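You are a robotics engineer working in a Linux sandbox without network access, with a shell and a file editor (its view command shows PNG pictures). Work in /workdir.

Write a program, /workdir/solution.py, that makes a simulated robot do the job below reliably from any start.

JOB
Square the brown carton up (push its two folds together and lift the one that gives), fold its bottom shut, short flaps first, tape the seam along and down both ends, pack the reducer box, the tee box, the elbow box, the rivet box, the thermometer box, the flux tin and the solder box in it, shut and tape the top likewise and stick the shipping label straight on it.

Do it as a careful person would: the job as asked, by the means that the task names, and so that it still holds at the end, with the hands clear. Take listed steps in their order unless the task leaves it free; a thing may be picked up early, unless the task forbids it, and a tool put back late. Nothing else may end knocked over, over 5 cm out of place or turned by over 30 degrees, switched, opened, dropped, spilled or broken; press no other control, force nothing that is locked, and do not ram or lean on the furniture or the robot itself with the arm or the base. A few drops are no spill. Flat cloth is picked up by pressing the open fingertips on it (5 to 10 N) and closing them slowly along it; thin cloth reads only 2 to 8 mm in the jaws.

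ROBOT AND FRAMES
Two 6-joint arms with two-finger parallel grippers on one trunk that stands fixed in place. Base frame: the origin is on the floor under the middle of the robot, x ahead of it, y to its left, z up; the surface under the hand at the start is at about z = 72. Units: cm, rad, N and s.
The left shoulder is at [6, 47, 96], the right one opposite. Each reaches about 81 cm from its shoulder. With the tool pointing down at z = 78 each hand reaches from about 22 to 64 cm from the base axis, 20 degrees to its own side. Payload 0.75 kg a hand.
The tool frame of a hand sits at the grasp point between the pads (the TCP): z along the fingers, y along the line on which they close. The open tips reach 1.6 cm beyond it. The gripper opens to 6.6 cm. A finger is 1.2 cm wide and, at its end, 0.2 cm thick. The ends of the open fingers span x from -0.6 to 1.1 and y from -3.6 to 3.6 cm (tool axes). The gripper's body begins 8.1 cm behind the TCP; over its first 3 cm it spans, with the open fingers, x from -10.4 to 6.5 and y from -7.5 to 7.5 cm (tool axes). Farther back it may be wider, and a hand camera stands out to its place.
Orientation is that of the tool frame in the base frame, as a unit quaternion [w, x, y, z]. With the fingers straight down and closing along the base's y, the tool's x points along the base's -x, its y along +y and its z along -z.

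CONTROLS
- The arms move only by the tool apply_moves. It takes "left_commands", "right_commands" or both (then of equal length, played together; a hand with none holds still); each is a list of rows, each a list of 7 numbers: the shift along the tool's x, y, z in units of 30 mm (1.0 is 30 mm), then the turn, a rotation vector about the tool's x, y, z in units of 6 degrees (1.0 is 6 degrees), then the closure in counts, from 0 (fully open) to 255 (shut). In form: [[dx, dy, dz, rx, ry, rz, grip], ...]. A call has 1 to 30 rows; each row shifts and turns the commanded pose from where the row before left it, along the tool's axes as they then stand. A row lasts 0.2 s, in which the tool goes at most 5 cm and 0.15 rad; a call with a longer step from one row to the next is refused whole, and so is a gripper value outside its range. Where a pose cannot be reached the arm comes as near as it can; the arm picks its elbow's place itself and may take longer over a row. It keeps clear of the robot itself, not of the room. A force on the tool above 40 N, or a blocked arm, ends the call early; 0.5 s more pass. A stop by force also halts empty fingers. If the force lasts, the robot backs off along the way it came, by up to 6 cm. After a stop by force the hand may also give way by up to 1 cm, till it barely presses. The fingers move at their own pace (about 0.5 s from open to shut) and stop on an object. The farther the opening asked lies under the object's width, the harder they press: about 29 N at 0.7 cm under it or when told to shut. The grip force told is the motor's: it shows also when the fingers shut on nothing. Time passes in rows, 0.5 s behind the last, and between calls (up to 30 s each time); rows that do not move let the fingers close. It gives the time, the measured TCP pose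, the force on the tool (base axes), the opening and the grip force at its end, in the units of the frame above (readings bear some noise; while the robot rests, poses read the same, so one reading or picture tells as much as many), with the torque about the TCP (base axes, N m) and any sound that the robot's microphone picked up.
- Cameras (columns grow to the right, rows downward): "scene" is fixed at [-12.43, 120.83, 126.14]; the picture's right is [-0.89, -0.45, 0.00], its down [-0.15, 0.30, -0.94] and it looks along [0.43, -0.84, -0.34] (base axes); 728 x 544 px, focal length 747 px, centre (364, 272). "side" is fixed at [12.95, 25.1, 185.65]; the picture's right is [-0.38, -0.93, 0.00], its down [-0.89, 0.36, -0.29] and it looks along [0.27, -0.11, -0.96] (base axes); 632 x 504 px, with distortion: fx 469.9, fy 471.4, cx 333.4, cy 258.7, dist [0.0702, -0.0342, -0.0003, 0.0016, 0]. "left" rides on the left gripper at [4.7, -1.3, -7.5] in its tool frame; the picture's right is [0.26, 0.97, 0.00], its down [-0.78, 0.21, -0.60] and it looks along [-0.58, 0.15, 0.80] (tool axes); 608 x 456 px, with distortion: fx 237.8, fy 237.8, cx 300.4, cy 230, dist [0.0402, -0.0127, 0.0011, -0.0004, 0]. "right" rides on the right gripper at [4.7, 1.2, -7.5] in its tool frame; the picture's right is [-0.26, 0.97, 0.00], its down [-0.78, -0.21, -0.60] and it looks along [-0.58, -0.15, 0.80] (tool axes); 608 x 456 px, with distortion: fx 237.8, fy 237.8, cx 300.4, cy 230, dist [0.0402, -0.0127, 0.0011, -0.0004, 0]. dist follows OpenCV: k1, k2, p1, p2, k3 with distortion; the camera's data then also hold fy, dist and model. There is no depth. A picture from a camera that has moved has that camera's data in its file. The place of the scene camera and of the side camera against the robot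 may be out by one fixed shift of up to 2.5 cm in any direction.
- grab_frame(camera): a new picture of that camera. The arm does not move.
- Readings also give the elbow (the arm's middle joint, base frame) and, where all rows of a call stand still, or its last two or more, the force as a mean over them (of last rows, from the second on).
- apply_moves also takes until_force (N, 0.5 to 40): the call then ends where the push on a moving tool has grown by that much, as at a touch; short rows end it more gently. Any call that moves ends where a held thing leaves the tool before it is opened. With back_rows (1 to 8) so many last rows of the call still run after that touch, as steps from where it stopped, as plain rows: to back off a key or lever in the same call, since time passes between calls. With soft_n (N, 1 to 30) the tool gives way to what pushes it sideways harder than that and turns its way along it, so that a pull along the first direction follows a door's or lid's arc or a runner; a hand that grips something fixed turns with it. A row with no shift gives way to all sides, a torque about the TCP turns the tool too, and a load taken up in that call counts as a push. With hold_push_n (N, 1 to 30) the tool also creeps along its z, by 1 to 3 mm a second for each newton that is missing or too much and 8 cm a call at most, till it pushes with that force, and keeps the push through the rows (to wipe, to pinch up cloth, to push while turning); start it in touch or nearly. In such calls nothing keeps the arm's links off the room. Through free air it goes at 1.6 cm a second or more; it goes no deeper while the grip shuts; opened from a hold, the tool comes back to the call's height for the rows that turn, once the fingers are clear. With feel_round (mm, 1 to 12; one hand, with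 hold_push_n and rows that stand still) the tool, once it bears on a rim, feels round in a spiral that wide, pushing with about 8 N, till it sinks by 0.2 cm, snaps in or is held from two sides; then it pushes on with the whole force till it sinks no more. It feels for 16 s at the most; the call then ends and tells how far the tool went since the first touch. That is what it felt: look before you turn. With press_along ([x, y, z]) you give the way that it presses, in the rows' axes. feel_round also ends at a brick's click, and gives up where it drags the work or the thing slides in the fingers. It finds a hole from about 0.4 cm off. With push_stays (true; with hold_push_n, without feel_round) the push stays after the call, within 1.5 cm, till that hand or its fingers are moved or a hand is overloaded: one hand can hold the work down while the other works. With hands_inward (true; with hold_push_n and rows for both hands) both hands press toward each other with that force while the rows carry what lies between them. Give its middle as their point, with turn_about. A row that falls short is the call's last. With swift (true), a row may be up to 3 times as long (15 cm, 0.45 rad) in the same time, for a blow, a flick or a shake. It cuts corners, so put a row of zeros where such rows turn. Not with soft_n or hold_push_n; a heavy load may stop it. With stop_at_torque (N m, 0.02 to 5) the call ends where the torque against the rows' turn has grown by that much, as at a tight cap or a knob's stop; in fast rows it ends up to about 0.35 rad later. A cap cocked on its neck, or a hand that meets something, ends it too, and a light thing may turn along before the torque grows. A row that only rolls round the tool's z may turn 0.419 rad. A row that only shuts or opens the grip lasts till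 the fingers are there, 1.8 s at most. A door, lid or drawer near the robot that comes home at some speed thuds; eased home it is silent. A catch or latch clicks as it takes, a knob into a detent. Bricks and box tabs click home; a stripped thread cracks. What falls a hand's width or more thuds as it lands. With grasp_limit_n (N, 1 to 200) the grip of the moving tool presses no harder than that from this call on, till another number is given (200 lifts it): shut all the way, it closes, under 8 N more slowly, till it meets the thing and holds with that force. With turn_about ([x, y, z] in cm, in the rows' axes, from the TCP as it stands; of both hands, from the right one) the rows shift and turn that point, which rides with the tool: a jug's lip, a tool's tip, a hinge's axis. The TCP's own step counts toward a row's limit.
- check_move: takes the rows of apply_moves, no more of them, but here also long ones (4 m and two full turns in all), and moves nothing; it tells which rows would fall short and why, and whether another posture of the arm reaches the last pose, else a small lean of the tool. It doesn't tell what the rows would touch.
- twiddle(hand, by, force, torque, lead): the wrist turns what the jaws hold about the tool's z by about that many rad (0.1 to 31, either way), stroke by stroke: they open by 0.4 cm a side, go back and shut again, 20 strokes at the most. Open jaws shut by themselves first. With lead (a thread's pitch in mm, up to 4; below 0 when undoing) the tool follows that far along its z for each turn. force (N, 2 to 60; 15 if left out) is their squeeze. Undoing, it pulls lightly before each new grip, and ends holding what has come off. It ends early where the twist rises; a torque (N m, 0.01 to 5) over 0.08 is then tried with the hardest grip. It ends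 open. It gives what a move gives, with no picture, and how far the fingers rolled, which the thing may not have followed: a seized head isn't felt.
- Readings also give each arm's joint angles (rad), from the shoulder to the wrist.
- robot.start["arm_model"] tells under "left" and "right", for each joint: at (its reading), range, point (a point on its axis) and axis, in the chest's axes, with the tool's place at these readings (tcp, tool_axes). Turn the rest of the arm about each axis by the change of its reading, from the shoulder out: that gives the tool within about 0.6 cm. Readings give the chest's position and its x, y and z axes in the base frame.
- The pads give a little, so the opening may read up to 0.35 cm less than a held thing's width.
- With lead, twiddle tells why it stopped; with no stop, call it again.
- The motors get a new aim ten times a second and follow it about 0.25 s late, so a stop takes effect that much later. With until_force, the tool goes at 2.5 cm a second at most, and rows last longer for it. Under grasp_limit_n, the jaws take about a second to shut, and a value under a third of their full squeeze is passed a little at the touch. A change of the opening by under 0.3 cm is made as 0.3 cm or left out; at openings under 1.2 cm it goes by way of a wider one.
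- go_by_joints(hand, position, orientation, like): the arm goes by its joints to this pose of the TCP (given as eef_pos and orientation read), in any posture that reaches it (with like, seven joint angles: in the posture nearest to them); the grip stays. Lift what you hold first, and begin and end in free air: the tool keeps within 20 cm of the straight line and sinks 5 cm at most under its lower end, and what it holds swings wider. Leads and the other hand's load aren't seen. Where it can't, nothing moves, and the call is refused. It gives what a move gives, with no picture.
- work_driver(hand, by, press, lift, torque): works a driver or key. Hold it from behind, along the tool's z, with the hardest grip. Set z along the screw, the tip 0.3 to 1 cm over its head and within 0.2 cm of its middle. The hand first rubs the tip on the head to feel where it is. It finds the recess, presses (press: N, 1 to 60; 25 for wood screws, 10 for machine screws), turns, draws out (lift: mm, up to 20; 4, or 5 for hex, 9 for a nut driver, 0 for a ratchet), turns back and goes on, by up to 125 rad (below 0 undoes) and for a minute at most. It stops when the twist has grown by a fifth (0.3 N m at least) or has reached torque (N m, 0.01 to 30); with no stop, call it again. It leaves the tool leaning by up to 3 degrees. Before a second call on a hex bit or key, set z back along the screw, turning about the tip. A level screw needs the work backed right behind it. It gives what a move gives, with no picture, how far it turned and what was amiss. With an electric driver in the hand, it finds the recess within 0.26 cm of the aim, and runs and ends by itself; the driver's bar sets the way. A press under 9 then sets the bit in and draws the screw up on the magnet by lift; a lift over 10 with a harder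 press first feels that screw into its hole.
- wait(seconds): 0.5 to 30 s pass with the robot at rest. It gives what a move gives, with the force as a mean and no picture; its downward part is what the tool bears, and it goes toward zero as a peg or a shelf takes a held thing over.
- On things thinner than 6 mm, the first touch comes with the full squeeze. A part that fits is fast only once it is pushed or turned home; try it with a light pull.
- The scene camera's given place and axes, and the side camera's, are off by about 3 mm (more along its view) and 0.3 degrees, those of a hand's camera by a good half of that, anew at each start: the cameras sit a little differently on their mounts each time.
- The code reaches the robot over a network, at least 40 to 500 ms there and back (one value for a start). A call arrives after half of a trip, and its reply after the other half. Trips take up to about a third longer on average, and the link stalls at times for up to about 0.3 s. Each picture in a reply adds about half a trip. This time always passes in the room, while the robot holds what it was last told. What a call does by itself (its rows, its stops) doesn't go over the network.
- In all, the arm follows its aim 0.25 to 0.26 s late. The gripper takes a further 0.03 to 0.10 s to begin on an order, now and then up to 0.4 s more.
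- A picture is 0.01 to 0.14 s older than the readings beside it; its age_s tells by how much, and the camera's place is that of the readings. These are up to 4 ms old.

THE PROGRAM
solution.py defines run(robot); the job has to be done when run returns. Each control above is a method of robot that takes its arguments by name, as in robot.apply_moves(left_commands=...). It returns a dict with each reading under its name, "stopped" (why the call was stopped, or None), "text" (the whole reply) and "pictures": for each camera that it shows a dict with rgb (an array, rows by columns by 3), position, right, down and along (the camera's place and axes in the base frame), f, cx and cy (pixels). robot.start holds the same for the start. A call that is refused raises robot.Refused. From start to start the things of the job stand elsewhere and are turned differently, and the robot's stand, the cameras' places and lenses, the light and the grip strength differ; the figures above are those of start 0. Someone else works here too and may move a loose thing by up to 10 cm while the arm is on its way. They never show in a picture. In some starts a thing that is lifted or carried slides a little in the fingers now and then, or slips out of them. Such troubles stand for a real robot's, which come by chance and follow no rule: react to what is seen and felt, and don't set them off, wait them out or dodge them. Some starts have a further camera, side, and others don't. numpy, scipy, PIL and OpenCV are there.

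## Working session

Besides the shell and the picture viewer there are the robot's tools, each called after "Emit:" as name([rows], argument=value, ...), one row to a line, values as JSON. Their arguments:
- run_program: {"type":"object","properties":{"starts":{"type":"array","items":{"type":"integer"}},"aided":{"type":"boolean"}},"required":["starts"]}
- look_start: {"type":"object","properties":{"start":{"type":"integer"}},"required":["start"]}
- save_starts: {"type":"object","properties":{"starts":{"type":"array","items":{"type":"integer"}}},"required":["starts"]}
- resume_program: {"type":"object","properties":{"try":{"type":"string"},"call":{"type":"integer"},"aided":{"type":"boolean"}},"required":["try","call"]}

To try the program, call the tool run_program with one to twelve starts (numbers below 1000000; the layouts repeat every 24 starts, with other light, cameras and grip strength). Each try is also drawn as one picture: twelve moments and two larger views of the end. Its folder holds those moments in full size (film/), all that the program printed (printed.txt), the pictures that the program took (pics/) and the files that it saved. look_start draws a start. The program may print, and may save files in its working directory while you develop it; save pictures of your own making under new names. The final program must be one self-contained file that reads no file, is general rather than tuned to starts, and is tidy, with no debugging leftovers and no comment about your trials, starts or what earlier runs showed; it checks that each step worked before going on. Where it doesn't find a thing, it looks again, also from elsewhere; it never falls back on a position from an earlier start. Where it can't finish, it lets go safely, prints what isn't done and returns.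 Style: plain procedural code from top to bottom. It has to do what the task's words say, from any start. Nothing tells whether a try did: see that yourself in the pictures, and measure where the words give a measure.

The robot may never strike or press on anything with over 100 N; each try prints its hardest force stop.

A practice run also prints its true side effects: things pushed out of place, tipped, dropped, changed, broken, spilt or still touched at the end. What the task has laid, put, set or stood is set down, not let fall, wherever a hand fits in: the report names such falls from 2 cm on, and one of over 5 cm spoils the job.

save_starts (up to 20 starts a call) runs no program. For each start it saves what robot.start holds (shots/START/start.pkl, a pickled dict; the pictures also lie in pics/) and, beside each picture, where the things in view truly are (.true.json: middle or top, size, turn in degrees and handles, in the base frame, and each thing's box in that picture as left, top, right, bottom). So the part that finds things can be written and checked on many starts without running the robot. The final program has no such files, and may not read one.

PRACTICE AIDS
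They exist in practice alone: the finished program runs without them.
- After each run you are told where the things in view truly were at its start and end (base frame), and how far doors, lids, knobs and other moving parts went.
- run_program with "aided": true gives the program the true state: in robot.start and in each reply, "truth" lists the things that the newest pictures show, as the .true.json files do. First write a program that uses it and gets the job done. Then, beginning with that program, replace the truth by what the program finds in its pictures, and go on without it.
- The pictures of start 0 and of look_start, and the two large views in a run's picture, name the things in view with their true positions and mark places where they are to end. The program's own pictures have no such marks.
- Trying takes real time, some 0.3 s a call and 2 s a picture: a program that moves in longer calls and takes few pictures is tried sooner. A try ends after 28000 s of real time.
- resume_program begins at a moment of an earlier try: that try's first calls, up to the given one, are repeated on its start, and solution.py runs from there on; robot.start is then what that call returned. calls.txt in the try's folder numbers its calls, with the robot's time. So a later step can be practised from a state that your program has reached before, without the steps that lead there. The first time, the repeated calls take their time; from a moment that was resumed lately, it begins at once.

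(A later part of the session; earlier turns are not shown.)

```bash
cd /workdir/dev; cat src/70_carton.py
```

```text
# ---------------------------------------------------------------- squaring the carton up

FLAT_HEIGHT, LANDING = 1.3, -0.6


def at_left_fold(pose, line, inward, height, tilt=23, force=NO_FORCE):
    """The left hand's aim at the flat carton's left fold, on a line along it; the force is in the carton's axes."""
    return corner_at(placed((inward - 20.5, line, TABLE + height), pose), leaning(pose[2], tilt), 0, turn(Z, pose[2]) @ force)


def at_right_fold(pose, line, inward, height, force=NO_FORCE):
    """The open right hand with one fingertip hooked over the right fold, and the other at a height over the carton."""
    R = turn(X, 14) @ turn(Z, -35) @ leaning(180, 0, 90)
    hook = vec(21.05 - inward, line + 0.3, TABLE + height - 0.8)
    return tips_at(placed(hook + OPEN / 2 * R[:, 1], pose), turn(Z, pose[2]) @ R, OPEN, turn(Z, pose[2]) @ force)


def waist_lever(poses, line):
    """The longer of the levers with which a push between the folds works on the arms' first joints."""
    across = np.column_stack([-sin(poses[:, 2]), cos(poses[:, 2])])
    return np.max([((poses[:, :2] - shoulder[:2]) * across).sum(1) + line for shoulder in SHOULDER.values()], 0)


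def squaring_costs(poses, line):
    """How badly the flat carton lies at each pose for the hands to come down beside its folds."""
    blocks = blocks_of(set(S.things) - {"carton"})
    frames = [(vec(x, y, 0), turn(Z, yaw)) for x, y, yaw in poses]
    outline = block_points((-20.5, -13.6, TABLE + 0.5), (20.5, 13.6, TABLE + 0.6))[::2]
    costs = 3 * np.maximum(0.8 - room(outline, frames, blocks), 0) ** 2
    for hand, aim in zip(HANDS, (at_left_fold(0 * Z, line, LANDING, 0.45), at_right_fold(0 * Z, line, LANDING, FLAT_HEIGHT))):
        points = aim.p + hand_points(hand, aim.opening) @ aim.R.T
        free = room(points[points[:, 2] < TABLE + 9], frames, blocks)
        costs += 0.6 * np.maximum(1.4 - free, 0) ** 2 + 4 * np.maximum(0.4 - free, 0) ** 2
    x, y, yaw = poses.T
    cramped = np.maximum(39 + 0.2 * (yaw + 90) - x, 0) + 0.5 * np.maximum(y - 8, 0)
    return costs + 0.6 * cramped + 0.3 * np.maximum(waist_lever(poses, line) - 33, 0) + 0.02 * np.abs(x - 41)


def plan_squaring():
    """The best pose for the flat carton, whether it has to be moved there, and the line to push along."""
    pose = S.things["carton"]
    poses = np.vstack([pose, grid(np.arange(39, 48), pose[1] + span(8, 0.5), -90 + span(8, 4))])
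    lines = (-4.0, -3.0, -1.5)
    costs = np.array([squaring_costs(poses, line) + 0.02 * line for line in lines])
    best = poses[costs.min(0).argmin()]
    note("   squaring", pose, costs[:, 0], "best", best, costs.min().round(2))  #D
    return best, costs[:, 0].min() > costs.min() + 0.6, lines[costs[:, 0].argmin()]


def drag_flat_carton(goal):
    """Slides the flat carton to a pose under the fingertips of both hands."""
    start = S.things["carton"]

    def press(hand, share, height, force=0):
        points = [placed((15 * MIRROR[hand], 0, TABLE + 1 + 0.3 * MIRROR[hand] + height), start + s * (goal - start))
                  for s in (share, 0, 1)]
        way = (points[2] - points[1]) / (norm(points[2] - points[1]) + 1) * (0 < share)
        return tips_at(points[0], leaning(40 * MIRROR[hand], 10), 0, force * (0.4 * way - Z))

    sprung = S.sizes["carton"][2]
    for hand in HANDS:
        travel(hand, press(hand, 0, 8 + sprung), press(hand, 0, 0), press(hand, 1, 0))
    move(free=True, **{hand: press(hand, 0, 2.5 + sprung) for hand in HANDS})
    move(step=1, **{hand: [press(hand, 0, 0)] + [press(hand, share, 0, 6) for share in (0, 0.02, 0.5, 1)]
                    + [press(hand, 1, 0.5), press(hand, 1, 6 + sprung)] for hand in HANDS})


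def place_flat_carton():
    """Brings the flat carton to where there is room, and the hands over its folds. Returns the line to push along."""
    goal, must_move, line = plan_squaring()
    drift = np.zeros(3)
    for drags in range(4):
        if must_move:
            drag_flat_carton(goal - drift)
        pose = goal if must_move else S.things["carton"]
        travel("left", at_left_fold(pose, line, LANDING, 8), at_left_fold(pose, line, 7, 1.5, 44))
        travel("right", at_right_fold(pose, line, LANDING, 10 + S.sizes["carton"][2]), at_right_fold(pose, line, 10, 17))
        if S.sizes["carton"][2]:
            check(not see_tube(), "the carton does not lie as it did")
        else:
            see_flat_things()
        drift += np.clip(0.5 * (S.things["carton"] - pose), -0.8, 0.8) * must_move
        goal, must_move, line = plan_squaring()
        if not must_move:
            break
    return line


def square_up():
    """Pushes the two folds together and lifts the right one, till the carton lies as a square tube."""
    line = place_flat_carton()
    pose = S.things["carton"]
    squeeze = min(28, 880 / waist_lever(pose[None], line)[0])

    def lower(height, inward=0, force=0):
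        return dict(left=at_left_fold(pose, line, LANDING, 0.47 + height, force=-force * Z),
                    right=at_right_fold(pose, line, LANDING + inward, FLAT_HEIGHT + height, -force * Z))

    def lift(*stages):
        """Each stage is the angle of the short walls, the squeeze and the right hand's downward push."""
        ways = {"left": [], "right": []}
        for angle, force, down in stages:
            slide, up = np.interp(angle, (35, 70), (LANDING, 7)), np.interp(angle, (22, 35, 80), (0, 0.4, 1.1))
            ways["left"].append(at_left_fold(pose, line, slide + up * cos(angle), 0.47 + up + high["left"],
                                             np.interp(angle, (50, 80), (23, 44)), force * X - Z * (angle < 30)))
            ways["right"].append(at_right_fold(pose, line, 17 * (1 - cos(angle)) - slide, 0.7 + 17 * sin(angle) + high["right"],
                                               -force * X - down * Z))
        move(step=0.8, **ways)
        overshoot = (measured("left").p - aimed("left").p - measured("right").p + aimed("right").p) @ heading(pose[2])
        note("   overshoot", stages[-1], round(overshoot, 1))  #D
        if overshoot < -1.3 and stages[-1][0] > 2:
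            lift((2, 10, 0), (2, 0, 0))
        check(overshoot < 2.5, "a finger has slipped off the carton's fold")
        check(overshoot > -1.3, "the carton does not give")

    sprung = S.sizes["carton"][2]
    move(free=True, **lower(5 + sprung))
    move(free=True, **lower(2 + sprung))
    settle(*HANDS)
    move(step=0.6, **lower(0, force=2))
    move(step=0.3, **lower(0, 1.5, 2))
    high = {hand: np.clip(measured(hand).p[2] - aimed(hand).p[2], -0.4, 0.3) for hand in HANDS}
    note("   felt", high)  #D
    lift((2, 6, 1), (2, 12, 0))
    lift((4, 14, -1), (4, squeeze, -1), (4, squeeze, -1), (7, squeeze, -1), (7, squeeze, -1), (12, squeeze, 0), (22, 18, 3))
    lift((35, 10, 4), (50, 7, 4))
    lift((65, 5, 5), (80, 4, 7), (90, 3, 12))
    S.stance, S.flaps, S.carton = LYING, [0, 0, 0, 0], vec(*placed((-1.6, 0, 0), pose)[:2], pose[2] + 180)
    del S.things["carton"]
    move(step=1.5, left=[shifted(aimed("left"), out * heading(S.carton[2]) + up * Z) for out, up in ((0.5, 1.5), (2, 10))])
    see_carton()


def on_carton(aim, pose=None):
    """An aim, given in the axes of the carton from the middle of its upper face, in the base frame."""
    pose = S.carton if pose is None else pose
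    top = S.stance.height + (HALF_WIDTH + CARD if S.stance.tilt else HALF_HEIGHT)
    axes = turn(Z, pose[2])
    return Aim(placed(aim.p + top * Z, pose), axes @ aim.R, aim.opening, (aim.push.reshape(2, 3) @ axes.T).ravel())


def crease_force(angle, radius, torque, rest=0):
    """The force that holds a flap at an angle, at a radius from its crease."""
    yielding = (rest + 4.9) / 0.573
    return torque / radius * np.clip((angle - rest) / (yielding - rest), 0, 1) * np.interp(angle, (90, 120), (1, 0.6))


def in_carton(point):
    """A point of the base frame in the axes of the carton."""
    return (point - on_carton(Aim(0 * Z, np.eye(3))).p) @ turn(Z, S.carton[2])


def tips_of(hand):
    """Where a hand's fingertips are, in the axes of the carton."""
    return in_carton(backed(measured(hand), -1.6).p)


def pinning(hand, height, force=0):
    """Fingertips on the upper wall of the lying tube, which they keep from springing flat."""
    point, R, opening = (7 * X, leaning(180, 45), 4) if hand == "left" else (1.5 * Y, leaning(-30, 40), 6)
    return on_carton(tips_at(point + (height + 0.4) * Z, R, opening, force * (0.5 * X - Z)))


def pin(hand):
    travel(hand, pinning(hand, 4), pinning(hand, 0))
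    move(step=1, **{hand: [pinning(hand, 0.3), pinning(hand, 0, 16 if hand == "left" else 22)]})
    check(abs(tips_of(hand)[2]) < 1.5, "the carton does not stand square")


def unpin(hand):
    aim = aimed(hand)
    move(step=1.5, **{hand: [shifted(aim, 0 * Z), shifted(aim, 6 * Z - 2 * MIRROR[hand] * heading(S.carton[2]))]})


def lock_square():
    """Folds one short flap into the tube, which keeps it from springing flat again."""
    hinge = vec(HALF_LENGTH + CARD, HALF_HEIGHT - CARD, -7.7)

    def fold(angle, away=0):
        inward = -X * cos(angle) - Y * sin(angle)
        point = hinge + 6 * (Y * cos(angle) - X * sin(angle)) - away * inward
        return on_carton(tips_at(point, leaning(-180 + 0.38 * angle, 75), 0, inward * crease_force(angle, 6, 27) * (away == 0)))

    for hand, other in (HANDS, HANDS[::-1]):
        pin(hand)
        unpin(other)
    travel("left", fold(-10, 2), fold(0), fold(110))
    see_carton()
    angle = -10
    for _ in range(3):
        move(step=1, left=[fold(a) for a in np.linspace(angle, 110, 9)])
        see_carton(100, 0, 0, 0)
        angle = azimuth_of(tips_of("left") - hinge) % 360 - 90
        note("   lock angle", round(angle))  #D
        if angle > 100:
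            break
    check(90 < angle < 140, "the short flap does not fold in")
    move(step=1.5, left=[fold(a, 0.3) for a in (85, 65, 45, 25)] + [fold(0, 1), fold(-10, 4)])
    unpin("right")


def square_and_lock():
    if not (S.failures and see_tube()):
        square_up()
        lock_square()
        check(see_tube(), "the carton has sprung back")


# ---------------------------------------------------------------- turning the carton

def carry_round(stance, goal, grips):
    """Squeezes the end walls at these points and turns the carton a quarter turn away from the robot."""
    corners = np.array([o + a * u + b * v for o, u, v in carton_faces(S.stance, S.flaps) for a in (0, 1) for b in (0, 1)])
    corners -= S.stance.height * Z
    slants = {}

    def hold(hand, middle, axes, out=0, force=0, slant=None):
        to_wall, forward = slant or slants[hand]
        inward, pointing = MIRROR[hand] * X, -Y * sin(forward) - Z * cos(forward)
        R = frame(sin(to_wall) * inward + cos(to_wall) * pointing, np.cross(inward, pointing))
        point = vec(0, *grips[hand]) - (HALF_LENGTH + CARD + out) * inward
        return corner_at(middle + axes @ point, axes @ R, 3.8, force * axes @ inward)

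    def standing(up=0):
        return vec(*S.carton[:2], S.stance.height + up), turn(Z, S.carton[2])

    def path():
        half = (S.carton + goal) / 2
        steps = [standing(1.5)]
        for angle in range(0, 91, 15):
            height = TABLE + 2 - (corners @ turn(X, angle).T)[:, 2].min()
            steps.append((vec(*(half + (goal - half) * angle / 90)[:2], height), turn(Z, goal[2]) @ turn(X, angle)))
        return steps + [(vec(*goal[:2], stance.height - 0.1), steps[-1][1])]

    def whole_way(hand, slant=None):
        return [hold(hand, *standing(7), 3.5, slant=slant)] + [hold(hand, *step, slant=slant) for step in path()]

    def merit(hand, slant):
        aims = whole_way(hand, slant)
        free = room(hand_points(hand, 3.8), aims + [shifted(aims[0], -7 * Z)], surroundings()).min()
        return min(ease(hand, aims), 0.3) + 0.1 * min(free, 1.5) - 0.003 * norm(vec(*slant) - (53, 45))

    for hand in HANDS:
        slants[hand] = max(itertools.product((50, 54, 60), (45, 35, 55, 25)), key=partial(merit, hand))
        note("   slant", hand, slants[hand], round(merit(hand, slants[hand]), 2))  #D
        travel(hand, *whole_way(hand))
    confirm_carton()
    move(free=True, **{hand: hold(hand, *standing(), 2) for hand in HANDS})
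    move(step=0.7, **{hand: [hold(hand, *standing(), 0.5), hold(hand, *standing(), 0, 12)] for hand in HANDS})
    move(step=1.7, spin=0.1, **{hand: [hold(hand, *step, 0, 12) for step in path()] for hand in HANDS})
    middle, axes = path()[-1]
    move(step=1, **{hand: hold(hand, middle, axes, 2.5) for hand in HANDS})
    move(**{hand: hold(hand, middle + 9 * Z, axes, 5) for hand in HANDS})


def tip_over(stance, flaps, goal, grips):
    """Tips the carton into the next stance, in which its upper flaps are as given."""
    def has_tipped(place, reach):
        views = overview()
        fits = [(state, *fit_carton(views, state, place, angles, reach)) for state, angles in ((S.stance, S.flaps), (stance, flaps))]
        note("   tipped?", [round(fit[3], 2) for fit in fits])  #D
        S.stance, S.carton, S.flaps, share = max(fits, key=lambda fit: fit[3] - 0.2 * bool(fit[0].tilt))
        compare_carton(S.carton, S.flaps, share)  #D
        return S.stance == stance

    if not (S.failures and has_tipped(S.carton, 11)):
        carry_round(stance, goal, grips)
        check(has_tipped(goal, 5), "the carton does not tip over")


def stand_up():
    tip_over(BOTTOM_UP, ((40, 68), 0, 0, 0), free_spot(39, -1, 90), {"left": (2, -1), "right": (2, 1)})


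# ---------------------------------------------------------------- folding the flaps

def on_flap(out, angle, radius, away):
    """A point off the outer face of the flap on the side `out`, and that face's normal."""
    normal = out * cos(angle) + Z * sin(angle)
    hinge = out * vec(HALF_LENGTH, HALF_WIDTH, 0)
    return hinge + radius * (Z * cos(angle) - out * sin(angle)) + (CARD + away) * normal, normal


def at_short_flap(hand, angle, away=0, rest=0):
    """Shut fingertips on the short flap at that hand's end."""
    radius = np.interp(angle, (-10, 0, 40, 60, 120), (7, 6.5, 7, 6.6, 5.2))
    point, normal = on_flap(-MIRROR[hand] * X, angle, radius, away + 0.15)
    tilt = np.interp(angle, (0, 60, 130), (32, 22, 10))
    R = leaning(180, tilt, -90) if hand == "left" else leaning(0, tilt)
    return on_carton(tips_at(point - CARD * Z, R, 0, -normal * crease_force(angle, radius, 27, rest) * (away == 0)))


def astride_edge(point, outward, height, away=0, force=0):
    """The open left hand with one fingertip outside a wall, and the other on the flap that folds from it."""
    R = leaning(azimuth_of(outward) + 180, 15, -90)
    middle = point + (away - OPEN / 2 * cos(15)) * outward + (height - OPEN / 2 * sin(15)) * Z
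    return on_carton(tips_at(middle, R, OPEN, -force * Z))


def astride_left_end(height, away=0, force=0):
    return astride_edge(vec(HALF_LENGTH + CARD, 1.5, 0), X, height, away, force)


def astride_far_side(height, away=0, force=0):
    return astride_edge(vec(1, -HALF_WIDTH - CARD, 0), -Y, height, away, force)


def pinching_far_flap(angle, radius, opening, inward=0, force=0, x=-7):
    """The right hand's fingers on both faces of the far flap."""
    fold = turn(-X, angle)
    R = fold @ leaning(0, np.interp(radius, (4.5, 10), (15, 30)))
    return on_carton(tips_at(vec(x, -HALF_WIDTH, 0) + fold @ vec(0, inward - CARD / 2, radius), R, opening, -force * Z))


def over_far_flap(angle, up=0):
    """The left fingers' flank on the far flap's edge, which it pushes straight down, so that the carton does not slide."""
    edge, face = on_flap(-Y, angle, FLAP, 0)[0], on_flap(-Y, angle, FLAP - 2.2, 0)[0]
    R = leaning(200, 58)
    tip = vec(7.5, edge[1] - 2.2, max(edge[2] - 0.5, face[2]) + up)
    return on_carton(tips_at(tip - 0.6 * R[:, 0], R, 0, -6 * Z * (up == 0)))


def pinching_near_flap(height, opening, outward=0, force=0, pose=None):
    return on_carton(tips_at(vec(-7, HALF_WIDTH + CARD / 2 + outward, height), leaning(0, 20), opening, -force * Z), pose)


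def pressing_near_flap(angle, away=0, force=0):
    point, normal = on_flap(Y, angle, 6.7, away)
    R = leaning(-90, np.interp(angle, (0, 90), (35, 25)))
    return on_carton(corner_at(point, R, 0, -normal * (force + crease_force(angle, 6.7, 38)) * (away == 0)))


def leeway():
    """How far outside a wall a fingertip comes down to hold it."""
    return 1.3 + 0.4 * S.failures


def fold_short_flaps():
    """Folds both short flaps; the left hand stays on its flap and holds the carton."""
    fresh = S.flaps[0] < 30
    travel("right", backed(at_short_flap("right", -10, 1), 4), at_short_flap("right", 112),
           pinching_far_flap(0, 10, 4), pinching_far_flap(50, 0, 4))
    later = astride_left_end(8, leeway()), astride_left_end(0), over_far_flap(48, 3), over_far_flap(90)
    if fresh:
        travel("left", backed(at_short_flap("left", -10, 1), 4), at_short_flap("left", 112), *later)
    else:
        travel("left", *later)
    confirm_carton()
    angles = [0, 20, 40, 60, 80] + ([100, 118] if S.flaps[2] < 10 else [92])
    move(step=2, free=True, right=at_short_flap("right", -10, 1),
         left=at_short_flap("left", -10, 1) if fresh else astride_left_end(5, leeway()))
    if fresh:
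        move(step=1, left=[at_short_flap("left", a) for a in angles], right=[at_short_flap("right", a) for a in angles[:4]])
        move(step=2, left=[at_short_flap("left", 85, rest=62), at_short_flap("left", 58, 0.5), at_short_flap("left", 58, 3),
                           astride_left_end(8, leeway()), astride_left_end(5, leeway())])
    move(step=1, left=[astride_left_end(2, leeway(), 2), astride_left_end(-0.3, leeway(), 5), astride_left_end(-0.3, 0, 5)])
    check(tips_of("left")[2] < -0.2, "the left short flap does not go down")
    move(step=1, right=[at_short_flap("right", min(a, 108)) for a in angles[4 * fresh:]])
    S.flaps[:2] = 90, 90
    move(step=2.5, right=[at_short_flap("right", 85, rest=57), at_short_flap("right", 54, 0.5), at_short_flap("right", 54, 4),
                          on_carton(tips_at(vec(-7, -3, 10.5), leaning(0, 30), 5)), pinching_far_flap(0, 10.5, 5)])
    see_carton(90, (10, 90), *S.flaps[2:])
    check(S.flaps[1] > 35, "the right short flap does not stay in")


def fold_far_flap():
    """Pinches the far long flap at its crease and starts it over the short ones; the left hand presses it home."""
    splay = 0.4 + 5.6 * sin(S.flaps[2])
    move(step=2.5, free=True, right=[pinching_far_flap(0, 10.5, 5, splay), pinching_far_flap(0, 7, 5, splay),
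                                     pinching_far_flap(0, 4, 4, 0.4)])
    settle("right")
    move(step=1, right=pinching_far_flap(0, -0.2, 2.6, 0.4, 4))
    move(rest=3, right=pinching_far_flap(0, -0.2, 0, force=4))
    check(0.1 < opening_of("right") < 0.6 and tips_of("right")[2] < 0.9, "the fingers have missed the far flap")
    move(step=0.5, spin=0.08, right=[pinching_far_flap(angle, -0.2, 0, force=3) for angle in (20, 40, 51)])
    check(opening_of("right") < 1.2, "the far flap jams on the short ones")
    S.flaps[:3] = 90, 90, 48
    move(step=2.5, left=[astride_left_end(2, 0.8), astride_left_end(11, 0.8)])
    move(free=True, left=over_far_flap(50, 4))
    move(step=0.7, left=[over_far_flap(50, 0.5), over_far_flap(54)])
    peek("side", "scene")  #D
    move(rest=2, right=pinching_far_flap(50, 0.3, 1.4))
    out = [pinching_far_flap(51, radius, opening, x=x)
           for radius, opening, x in ((1.7, 1.6, -7.4), (3, 2.6, -7.8), (4.8, 4, -8.3), (5, 4, -17))]
    move(step=1.5, right=out + [shifted(out[-1], 8 * Z - 2 * heading(S.carton[2]))])
    peek("side")  #D
    move(step=0.8, left=[over_far_flap(angle) for angle in (65, 78, 93)])
    check(tips_of("left")[2] < 2, "the far flap does not go down")
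    move(step=1.5, left=[over_far_flap(70, 0.3), over_far_flap(48, 0.5), over_far_flap(48, 4)])
    move(left=shifted(aimed("left"), vec(0, 8, 4)))


def fold_first_flaps():
    """Folds the short flaps and, over them, the far long flap."""
    if S.failures:
        see_carton((0, 88), (0, 88), (-12, 60), S.flaps[3])
    if S.flaps[2] < 35:
        fold_short_flaps()
        fold_far_flap()
        see_carton(85, 85, (2, 62), S.flaps[3])
        check(S.flaps[2] > 35, "the far flap does not stay over the short ones")


def turn_for_taping():
    """Takes the carton by its near flap and turns it so that the tape gun can run along the seam."""
    goal = free_spot(39, 2, 150)
    splay = -8 * sin(S.flaps[3])
    travel("right", pinching_near_flap(11, 5, 0.7 * splay), pinching_near_flap(3, 5), pinching_near_flap(3, 5, pose=goal))
    confirm_carton()
    move(free=True, right=[pinching_near_flap(10, 5, 0.7 * splay), pinching_near_flap(3, 5, 0.5 * splay)])
    move(rest=3, right=pinching_near_flap(3, 0))
    check(0.1 < opening_of("right") < 0.9, "the fingers have missed the near flap")
    move(step=1.5, spin=0.09, right=[pinching_near_flap(3.2, 0, pose=pose) for pose in np.linspace(S.carton, goal, 6)[1:]]
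         + [pinching_near_flap(3, 0, force=3, pose=goal)])
    S.carton = goal


def fold_near_flap():
    """Folds the near long flap while the left hand holds the far one and the carton."""
    if S.failures:
        see_carton(85, 85, (30, 62), (-12, 60))
    rest = S.flaps[3]
    if rest > 35:
        return
    turn_for_taping()
    travel("left", astride_far_side(9, leeway()), astride_far_side(0))
    see_carton(85, 85, (30, 62), rest / 2)
    move(step=1.2, left=[astride_far_side(8, leeway()), astride_far_side(5, leeway(), 2),
                         astride_far_side(0.2, leeway(), 9), astride_far_side(0.1, 0, 8)])
    check(tips_of("left")[2] < 0.6, "the far flap does not go down")
    S.flaps[2] = 88
    move(rest=2, right=Aim(*aimed("right")[:2], 4))
    move(right=backed(aimed("right"), 8))
    travel("right", backed(pressing_near_flap(rest - 8, 1), 4), pressing_near_flap(90))
    move(free=True, right=pressing_near_flap(rest - 8, 1))
    move(step=1, right=[pressing_near_flap(angle) for angle in np.linspace(rest + 2, 75, 5)] + [pressing_near_flap(92, force=3)])
    move(step=2, right=[pressing_near_flap(60, 0.3), pressing_near_flap(40, 2), backed(pressing_near_flap(30, 4), 12)],
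         left=[astride_far_side(3, 0.8), astride_far_side(8, 0.8), shifted(astride_far_side(8, 0.8), vec(-5, 12, 3))])
    see_carton(85, 85, (30, 62), (2, 62))
    check(S.flaps[3] > 35, "the near flap does not stay in")
```

```bash
cd /workdir/dev; cat src/95_run.py devtools.py; cat exp2.py; cat feas.py
```

```text
# ---------------------------------------------------------------- the job

TRIES = 4


def closing(end):
    return [(f"fold the short {end} flaps and the far one", fold_first_flaps), (f"fold the near {end} flap", fold_near_flap),
            (f"tape the {end} seam", tape_seam)]


STEPS = [("look over the table", survey), ("square the carton up", square_and_lock), ("stand it on its top", stand_up),
         *closing("bottom"), ("tip the carton onto its side", tip_onto_side), ("stand it on its bottom", tip_upright),
         ("spread the top flaps", spread_long_flaps), *[(f"pack the {name}", partial(pack, name)) for name in ITEMS],
         *closing("top"), ("stick the label on", stick_label)]


def begin(robot):
    S.robot, S.reply, S.heard = robot, robot.start, []
    S.overview = "side" if "side" in robot.start["pictures"] else "scene"
    S.errors = {"left": np.zeros(12), "right": np.zeros(12), S.overview: np.zeros(6)}
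    S.wood, S.board, S.things, S.stance, S.back = {}, {}, {}, None, 59.0
    S.sizes = {name: item[1:] for name, item in ITEMS.items()} | {name: (*size, 0) for name, size in FLAT_THINGS.items()}
    S.arm = {hand: SimpleNamespace(opening=OPEN, load=[], put_back=None) for hand in HANDS}
    for hand in HANDS:
        adopt(hand)


def stand_back(hand):
    """Puts back what a hand still holds, lets go and takes the hand out of the way."""
    arm = S.arm[hand]
    for _ in range(3):
        with suppress(Trouble, S.robot.Refused):
            if arm.put_back:
                move(rest=3, **{hand: shifted(aimed(hand), 0 * Z)})
                if opening_of(hand) > 1:
                    arm.put_back()
                arm.load, arm.put_back = [], None
            loose = Aim(*aimed(hand)[:2], max(arm.opening, 2.5))
            move(rest=2, **{hand: loose})
            if loose.p[2] < 100:
                move(step=2, **{hand: shifted(backed(loose, 7), 3 * Z)})
            park(hand)
            return


def carry_out(words, step):
    """Tries a step a few times, each time from what is then seen. Tells whether it was done."""
    for S.failures in range(TRIES):
        try:
            step()
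            return True
        except (Trouble, S.robot.Refused) as trouble:
            print(f"Trying to {words}: {trouble}")
            note("TROUBLE", words, trouble, S.reply["text"][:300] if S.reply["stopped"] else ""); peek("side", "scene")  #D
        for hand in HANDS:
            stand_back(hand)
        if any(arm.put_back for arm in S.arm.values()):
            break
    return False


def run(robot):
    robot = Spy(robot)  #D
    begin(robot)
    for number, (words, step) in enumerate(STEPS):
        if not checkpoint(number, words): continue  #D
        if not carry_out(words, step):
            print("Not done:", "; ".join(words for words, _ in STEPS[number:]))
            return
    checkpoint(len(STEPS), "end")  #D
    print("The carton is packed, taped and labelled.")

# ---- development only
import pickle,glob,os,time,sys
np.set_printoptions(precision=1,suppress=True,linewidth=200,legacy='1.25')
DEV=SimpleNamespace(n=0,move=0,clock=0,T={},fresh=[],first=0,pic=0,t0=time.process_time(),dry=False)
def note(*a):
    with open('log.txt','a') as f: print(' '.join(' '.join(map(str,a)).replace('[ ','[').replace('. ',' ').replace('.]',']').split()).replace('[ ','['),file=f)
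class Spy:
    def __init__(s,r): s.r=r; s.start=r.start; s.Refused=r.Refused; s.take(r.start)
    def take(s,g):
        if g.get('truth'):
            DEV.fresh=[t['name'].replace('brown carton ','') for t in g['truth']]; DEV.T.update(zip(DEV.fresh,g['truth']))
    def __getattr__(s,k):
        def f(**a):
            DEV.n+=1; g=getattr(s.r,k)(**a); s.take(g)
            if 'clock' in g: DEV.move,DEV.clock=DEV.n,g['clock']
            if k=='grab_frame' and not DEV.dry:
                c=a['camera']; DEV.pic+=1; os.makedirs('v',exist_ok=True); P=dict(g['pictures'][c]); cv2.imwrite(f'v/{DEV.n:03d}_{c}.png',P.pop('rgb')[...,::-1])
                pickle.dump(dict(pic=P,T={k:DEV.T[k] for k in DEV.fresh},S=state_of(),who=callers()),open(f'v/{DEV.n:03d}_{c}.pkl','wb'))
            return g
        return f
def state_of():
    d={k:v for k,v in vars(S).items() if k!='robot'}; d['reply']={k:v for k,v in S.reply.items() if k not in('pictures','truth','arm_model')}; d.pop('view',0); d['grip']=tuple(d['grip']) if 'grip' in d else (0,0)
    d['stance']=S.stance and tuple(S.stance); d['arm']={h:SimpleNamespace(**{**vars(a),'put_back':None}) for h,a in S.arm.items()}; return d
def callers():
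    f=sys._getframe(); out=[]
    while f: out.append((f.f_code.co_name,f.f_lineno)); f=f.f_back
    skip=('go_by_joints','callers','f','report','play','audit','move','travel','settle','set_fingers','flip_wrist','look','overview','peek','roll','see_carton','confirm_carton','compare_carton','run','<module>','<listcomp>')
    names=[n for n,l in out]; out=[o for o in out[:names.index('run') if 'run' in names else None] if o[0] not in skip]
    return f'{out[0][0]}:{out[0][1]}' if out else ''
def report(rows):
    s=f"[{DEV.n} {S.reply['clock']:.0f}] {callers()}"
    for h in rows:
        m,a=measured(h),aimed(h); s+=f" {h[0]} p{m.p} d{m.p-a.p} a{np.degrees(norm(rotvec_of(m.R@a.R.T))):.0f} F{np.round(S.reply[h+'_wrist_force'])} o{opening_of(h):.2f}"+(f" tz{100*m.R[:,2]@S.reply[h+'_wrist_torque']:.0f}" if len(S.arm[h].load)>1 else '')
    if S.reply['stopped']: s+=' STOP '+S.reply['stopped'][11:110]
    for l in S.reply['text'].split('\n'):
        if 'out of reach' in l: s+=' SHORT '+l[:5]+l[57:170]
        if 'heard' in l: s+=' '+l
    note(s)
def audit(rows):
    if not S.things: return
    n=max(map(len,rows.values())); P={h:[Aim(*tool_pose(h,rows[h][min(i,len(rows[h])-1)].q)) if h in rows else aimed(h) for i in range(n)] for h in HANDS}
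    for h,v in rows.items():
        pts=hand_points(h,v[-1].opening); o=HANDS[h=='left']; Q=np.array([r.q for r in v])-joint_offsets(h,S.errors[h]); m=np.minimum(Q-LOWEST,HIGHEST-Q)
        if m.min()<0.02: note(f'   LIMIT {callers()} {h} joint {m.min(0).argmin()+1} {m.min():.2f}')
        if np.abs(Q[:,4]).min()<0.1 and len(Q)>1: note(f'   SINGULAR {callers()} {h} {np.abs(Q[:,4]).min():.2f}')
        if Q[:,2].min()<0.3: note(f'   STRETCH {callers()} {h} {Q[:,2].min():.2f}')
        W=np.array([a.p-HAND_LENGTH*a.R[:,2] for a in P[h]]); w=gap_to_block(W,(-40,-65,0),(17,65,83))
        if w.min()<6: note(f'   BODY {callers()} {h}',W[w.argmin()],round(w.min(),1))
        G={k:room(pts,P[h],blocks_of([k])).min() for k in S.things if k!='carton'}; G['fixed']=room(pts,P[h],surroundings(S.things)[1:]).min()
        G['hand']=min(room(pts,[a],hand_blocks(o,b))[0] for a,b in zip(P[h],P[o]))
        for k,g in G.items():
            if g<0.3 and not(k=='fixed' and S.arm[h].load and g>-4.5) and not(k=='label feeder' and g>-0.2 and 'label' in callers()) and not(k=='tape board' and 'gun' in callers()) and not(k=='tape gun' and callers().startswith('take_gun')) and not(k in ITEMS and g<-1.2 and callers().startswith('pack')): note(f'   CLEAR {callers()} {h} {k} {g:.1f}')
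def true_carton():
    T,F=DEV.T,DEV.fresh
    if 'brown carton' not in T: return None
    c=T['brown carton']; C=vec(*c['centre']); ex=heading(c['yaw']); O=None
    if 'back wall' in F and 'brown carton' in F: O=(C+vec(*T['back wall']['centre']))/2
    elif 'left wall' in F and 'right wall' in F: O=(vec(*T['left wall']['centre'])+vec(*T['right wall']['centre']))/2
    elif 'left wall' in F: O=vec(*T['left wall']['centre'])+12.175*ex
    elif 'right wall' in F: O=vec(*T['right wall']['centre'])-12.175*ex
    return O,c['yaw']%180
def truth_line():
    return ' '.join(f"{k.replace(' flap','').replace('bottom','b').replace('top','t')}={DEV.T[k]['now']:.0f}" for k in sorted(DEV.fresh) if 'now' in DEV.T[k] and abs(DEV.T[k]['now'])>1.5 and k not in('back wall','right wall'))
def peek(*cams):
    for c in cams: S.robot.grab_frame(camera=c)
    if DEV.fresh: note(f'   [{DEV.n}] truth',true_carton(),truth_line())
def compare_carton(pose,angles,share):
    t=true_carton() if DEV.fresh else None
    note(f'   [{DEV.n}] SEEN {callers()}',pose,np.round(angles),f'{share:.2f} moved',pose-S.carton,*(('err',vec(*(pose-t[0])[:2],wrap(pose[2]-t[1],180)),'z',round(t[0][2],2),truth_line()) if t and t[0] is not None else ()))
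def compare_things():
    s=f'   [{DEV.n}] THINGS'
    for k,p in S.things.items():
        t=DEV.T.get({'carton':'brown carton','tape gun':'red tape gun','label feeder':'shipping label'}.get(k,k))
        if t and (k=='carton' or DEV.n<30):
            c=vec(*t['centre'])+8.5*heading(t['yaw'])*(k=='carton'); s+=f" {k.split()[0]}{vec(*(p-c)[:2],wrap(p[2]-t['yaw']-90*(k=='label feeder'),180))}"
    note(s,'missing',[k for k in ITEMS if k not in S.things])
def compare_grip(x):
    s=f'   [{DEV.n}] GRIP'
    if 'red tape gun' in DEV.fresh:
        t=DEV.T['red tape gun']; m=measured('right'); c=(vec(*t['centre'])-m.p)@m.R; d=(vec(*t['centre'])-t['handles'][0])@m.R
        s+=f" true centre {c} pivot {-np.degrees(np.arctan2(d[2],d[0])):.0f}"
    note(s,'seen centre',S.grip.p,'x',x); true_roller(True)
def true_roller(have=False):
    if DEV.dry or not have or 'red tape gun' not in DEV.fresh: return
    t=DEV.T['red tape gun']; c=vec(*t['centre']); d=unit(c-t['handles'][0]); R=measured('right').R
    n=unit(np.cross(d,-R[:,1])); a=np.arctan2(1.8,9.3); w=np.cross(n,d); u=d*np.cos(a)-w*np.sin(a); v=np.cross(n,u); r=c+14.2*u-5.1*v
    T=true_carton()
    if T and T[0] is not None: note('   TRUE roller',(r-T[0]-5.05*Z)@turn(Z,T[1]),'model',roller_place())
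def compare_gun(p):
    if 'red tape gun' in DEV.fresh: t=DEV.T['red tape gun']; note('   gun err',p-vec(*t['centre'][:2],t['yaw']))
def compare_item(k,p):
    if k in DEV.fresh: t=DEV.T[k]; note('   item err',k,vec(*(p[:2]-t['centre'][:2]),wrap(p[2]-t['yaw'],180)))
def compare_packed(k):
    if DEV.T and not DEV.dry:
        peek('left'); note('   PACKED',[(n.split()[0],in_carton(vec(*DEV.T[n]['centre'])),round(wrap(DEV.T[n]['yaw']-S.carton[2],180)),round(DEV.T[n].get('tilt',0))) for n in ITEMS if n in DEV.fresh and n not in S.things][-3:])
def true_label():
    if 'shipping label' in DEV.fresh:
        t=DEV.T['shipping label']; note('   LABEL',in_carton(vec(*t['centre'])),'yaw',round(wrap(t['yaw']+90-true_carton()[1],180),1),'tilt',t.get('tilt'))
def checkpoint(number,words):
    if number==0 and S.robot.start['clock']>0:
        r=S.robot.start
        for f in sorted(glob.glob('/workdir/runs/*/ck/*.pkl'),key=os.path.getmtime)[::-1]:
            if f.endswith(f"_{r['clock']:.1f}.pkl"):
                K=pickle.load(open(f,'rb'))
                if np.abs(np.subtract(K['S']['reply']['left_eef_pos'],r['left_eef_pos'])).max()<0.5:
                    vars(S).update(K['S']); S.stance=S.stance and Stance(*S.stance); S.grip=Grip(*getattr(S,'grip',(0,0))); DEV.first,DEV.n,DEV.T=K['number'],K['move'],K['T']; DEV.move,DEV.clock=DEV.n,r['clock']
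                    DEV.first=[w for w,_ in STEPS].index(K['words']) if K['words']!='end' else K['number']; note('RESUMED',f); break
        else: raise SystemExit('no checkpoint')
    if number<DEV.first: return False
    note(f'CHECKPOINT {number} {words} call {DEV.move} cpu {time.process_time()-DEV.t0:.0f}')
    if not DEV.dry:
        os.makedirs('ck',exist_ok=True); pickle.dump(dict(S=state_of(),number=number,words=words,move=DEV.move,T=DEV.T),open(f'ck/{number:02d}_{DEV.move}_{DEV.clock:.1f}.pkl','wb'))
    return number<STOP_AT
def tz(): return round(100*measured('right').R[:,2]@S.reply['right_wrist_torque'])
def probe(tag):
    S.robot.grab_frame(camera='right'); t=DEV.T['red tape gun']; m=measured('right'); d=(vec(*t['centre'])-t['handles'][0])@m.R
    note('  P',tag,'tz',tz(),'o',opening_of('right'),'twist',round(np.degrees(np.arctan2(d[1],d[0]))+10.9,1)); true_roller(True)
def go(x,z,beta,torque=0,**k):
    dx,dy,dz=S.lead; a=at_roller(x+dx,z+dz,beta,y=dy); move(right=a._replace(push=a.push+np.r_[0,0,0,a.R[:,2]*torque/100]),**k)
def ramp(x,z,beta,ux,uz,sign,limit=66):
    # ux,uz: way into the surface; sign: of tz when pressing
    roll(X+Y+Z,(x-1.6*ux,z-1.6*uz,beta),step=1.5); roll(X+Y+Z,(x-1.6*ux,z-1.6*uz,beta)); S.heard.clear(); out=[]; t0=None
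    for d in np.arange(-1.2,1.5,0.3):
        go(x+d*ux,z+d*uz,beta,rest=1); out.append(f"{tz()}{'*'+S.heard[-1] if S.heard else ''}"); t0=tz() if t0 is None else t0
        if sign*(tz()-t0)>10 or S.heard: break
    out.append(f'| d={d:.1f}')
    for T in range(10,200,10):
        if S.heard or abs(tz())>limit: break
        go(x+d*ux,z+d*uz,beta,-sign*T,rest=1); out.append(f"{tz()}{'*'+S.heard[-1] if S.heard else ''}")
    r=measured('right'); lever=in_carton(r.p)-roller_place()
    note('  RAMP',x,z,beta,'lever',lever,*out); probe(''); S.heard.clear()
    go(x-1.6*ux,z-1.6*uz,beta,step=0.6)
def run_tape():
    travel("left", on_both_flaps(8), on_both_flaps(0), beside_seam(3))
    confirm_carton()
    move(free=True, left=on_both_flaps(7))
    move(step=1, left=[on_both_flaps(5.3), on_both_flaps(3, 8), on_both_flaps(0.7, 16), on_both_flaps(0.6, 20)])
    see_carton(90, 90, 90, 90)
    S.lead = np.zeros(3)
    roll(X + Y + Z, (-15.5, 3.5, 100), step=2)
    see_grip(); see_roller_on_seam()
    ramp(-10,1.5,120,0,-1,-1*SG)
    ramp(-6.5,1.5,120,0,-1,-1*SG)
    ramp(-3,1.5,105,0,-1,-1*SG)
    move(step=1.5, left=[on_both_flaps(0.6), on_both_flaps(5), on_carton(tips_at(vec(9, -11, 5), leaning(150, 25)))])
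    ramp(1,1.5,60,0,-1,SG)
    ramp(5,1.5,35,0,-1,SG)
    move(step=2.5, free=True, left=beside_seam(4))
    move(step=1, left=[beside_seam(0.2), beside_seam(0.2, 15)])
    ramp(9,1.5,35,0,-1,SG)
    roll(Y,(15.5,3,32),step=1.5)
    ramp(13.5,-0.7,30,-1,0,1,70)
    ramp(13.5,-2.2,22,-1,0,1,70)
    ramp(13.5,-4,22,-1,0,1,70)
    peek('left','scene')
    raise SystemExit
SG=-1
exec(open('env.py').read()); noerr()
S.arm={h:SimpleNamespace(opening=2.2,load=[],q=np.zeros(6)) for h in HANDS}
def grip_for(phi,u=-4.5,zz=-0.4,flip=False):
    R=turn(Y,-phi)@GRIP_AXES
    if flip: R=turn(Z,180)@R
    return Grip(-R@vec(u,-1.8,zz),R)
def shoulder(q,gun):
    r=np.array([np.cos(q[0]),np.sin(q[0]),0]); p,R=tool_pose('right',q); e=elbow_of('right',q); w=p-20*R[:,2]; sh=SHOULDER['right']
    f=lambda x:(x-sh)@r
    return 0.8*0.68*f(e)+0.32*f(e+(w-e)*0.35)+0.41*f(e+(w-e)*0.83)+0.8*f(w+0.4*(p-w))+0.45*f(p+R@(S.grip.p+S.grip.R@vec(3,0,0)))
def rail(a):
    P=a.p+BODY_POINTS['right']@a.R.T; return gap_to_block(P,(-40,-65,0),(17,65,83)).min()
if __name__=='__main__':
    S.stance=BOTTOM_UP; S.carton=vec(39.2,1.8,147.2); S.grip=grip_for(0,-5.8)
    a=at_roller(-15,0,90); print('check tool z',a.R[:,2],'phi40',end=' '); S.grip=grip_for(40); print(at_roller(-15,0,90).R[:,2]); S.grip=grip_for(0,-5.8)
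    for b,x,z in ((100,-15.5,-3),(85,-21,10),(125,-15.5,-2),(148,-15,-1)):
        a=at_roller(x,z,b); print(b,round(shoulder(postures('right',a.p,a.R)[1],0),1))
    for phi in (0,20,30,40,50):
      for az in (140,150,160,170):
        S.grip=grip_for(phi); s=f'{phi} {az}'
        for st in (BOTTOM_UP,UPRIGHT):
            S.stance=st; S.carton=vec(39,2,az)
            way=[at_roller(-15.5,2.5,110),at_roller(-15,-4.5,110),at_roller(-13.5,0,110),at_roller(-11,1.4,85),at_roller(9,1.4,85),at_roller(12,1.4,50),at_roller(14,0,38),at_roller(13.5,-4.5,38)]
            for m,P in joint_paths('right',way):
                if m>-0.3: s+=f" | m{m:.2f} q4[{P[:,3].min():.1f},{P[:,3].max():.1f}] q5[{P[:,4].min():.2f},{P[:,4].max():.2f}] q6[{P[:,5].min():.1f},{P[:,5].max():.1f}] T{max(shoulder(q,0) for q in P[:len(P)//2]):.0f}/{shoulder(P[-1],0):.0f}"
        print(s,'rail',round(rail(way[-1]),1))
```

```bash
cd /workdir; ls runs | tail -12; for r in 074 075; do echo == $r; grep -h -E "^ ?P |RAMP|TRUE|GRIP" runs/${r}_start5/log.txt | cut -c1-220 | head -40; done; grep -n "GUN_PARTS\|ROLLER =" dev/src/*.py | head
```

```text
070_start8
071_start16
071_start2
071_start23
071_start8
072_start11
072_start16
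072_start2
072_start5
073_start5
074_start5
075_start5
== 074
[218] GRIP true centre [5.8 -2.1 -0.4] pivot -3 seen centre [5.7 -1.7 -0.4] x [-0.3 1.8 -0.1 0.4]
TRUE roller [-15.5 0 2.4] model [-14.8 0 2.6]
RAMP -10 1.5 120 lever [-13.1 -0.6 15.3] -16 -13 -13 -8 -2 | d=0.0 17 14 25 27 27 32*rip
P tz 32 o 2.18 twist 0.6
TRUE roller [-9.8 0 1.4] model [-9.3 0.1 1.7]
RAMP -6.5 1.5 120 lever [-13.1 -0.4 15.3] -13 -11 -16 -9 -16 -13 -14 -2 | d=0.9 13 15 16 22 39*rip
P tz 39 o 2.18 twist 0.2
TRUE roller [-6.9 -0.1 1.4] model [-6.3 -0.1 1.9]
RAMP -3 1.5 105 lever [-8.9 -0.3 18.1] -5 -9 -3 -5 -4 -6 -6 7 | d=0.9 19 18*rip
P tz 18 o 2.18 twist 0.3
TRUE roller [-3.5 -0.6 1.5] model [-2.7 -0.3 1.8]
RAMP 1 1.5 60 lever [7.3 -0.3 18.8] 23 24 25 29 27 28 13 10 | d=0.9 -1*rip
P tz -1 o 2.18 twist 0.5
TRUE roller [-0.8 -0.2 1.3] model [0.5 -0.3 1.6]
RAMP 5 1.5 35 lever [14.5 -0.4 14 ] 37 41 39 38 37 32 37 21 | d=0.9 15 6 4 -15 -9 -18*rip
P tz -18 o 2.18 twist 0.4
TRUE roller [3.1 -0.2 1.2] model [4.6 0 1.1]
RAMP 9 1.5 35 lever [14.5 -0.4 14 ] 30 37 40 42 39 37 37 36 19 | d=1.2 18 12 -7 -6 -11 -21 -19*rip
P tz -19 o 2.18 twist -0.0
TRUE roller [7 -0.6 1.3] model [8.4 0.2 1.1]
RAMP 13.5 -0.7 30 lever [15.8 0.1 12.5] 45 39 50 61 | d=-0.3 56 60 62 65 63 61 67 62 67 74
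P tz 74 o 2.21 twist 2.2
TRUE roller [13.5 -1.2 -1.3] model [14.5 -0.2 -0.9]
RAMP 13.5 -2.2 22 lever [17.2 0.1 10.6] 44 53 52 53 55 | d=0.0 52 53 60 58 62 66 74
P tz 74 o 2.21 twist 2.9
TRUE roller [13.7 -0.9 -3 ] model [14.5 -0 -2.5]
RAMP 13.5 -4 22 lever [17.2 0.1 10.5] 43 47 45 54 | d=-0.3 58 55 57 65 66 65 68 73
P tz 73 o 2.21 twist 2.2
TRUE roller [13.4 -0.9 -4.8] model [14.4 -0.1 -4.5]
== 075
[219] GRIP true centre [5.6 -2 -0.2] pivot -5 seen centre [5.3 -1.7 -0.1] x [-4.2 0.7 -0.4 0.8]
TRUE roller [-16.2 -1 3.5] model [-15.8 -0.9 3.8]
P tz -22 o 2.18 twist -0.8
TRUE roller [-13.4 -0.6 -5.2] model [-12.6 -0.1 -4.5]
P tz -34 o 2.18 twist -1.9
TRUE roller [-13.5 -0.6 -3.9] model [-12.4 -0.1 -3 ]
P tz -35 o 2.18 twist -1.5
TRUE roller [-13.4 -0.4 -1.9] model [-12.5 0 -1.2]
P tz 63 o 2.3 twist 6.7
TRUE roller [13.6 -0.4 -2.8] model [13.4 -0.3 -1 ]
P tz 58 o 2.34 twist 8.2
TRUE roller [13.7 -0.5 -4.9] model [13.2 -0 -2.8]
P tz 51 o 2.37 twist 9.1
TRUE roller [13.8 -0.3 -7.1] model [12.9 -0.1 -4.7]
dev/src/60_table.py:5:GUN_PARTS = [(ROLL - vec(a, b, 2.9), ROLL + vec(a, b, 2.7)) for a, b in DISC] + [
dev/src/60_table.py:14:        return [(low + GUN_LIES * Z, high + GUN_LIES * Z) for low, high in GUN_PARTS]
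dev/src/80_tape.py:7:GUN_LOAD = [np.sort([GRIP_AXES @ (corner - GRIP_AT) for corner in part], 0) for part in GUN_PARTS]
```

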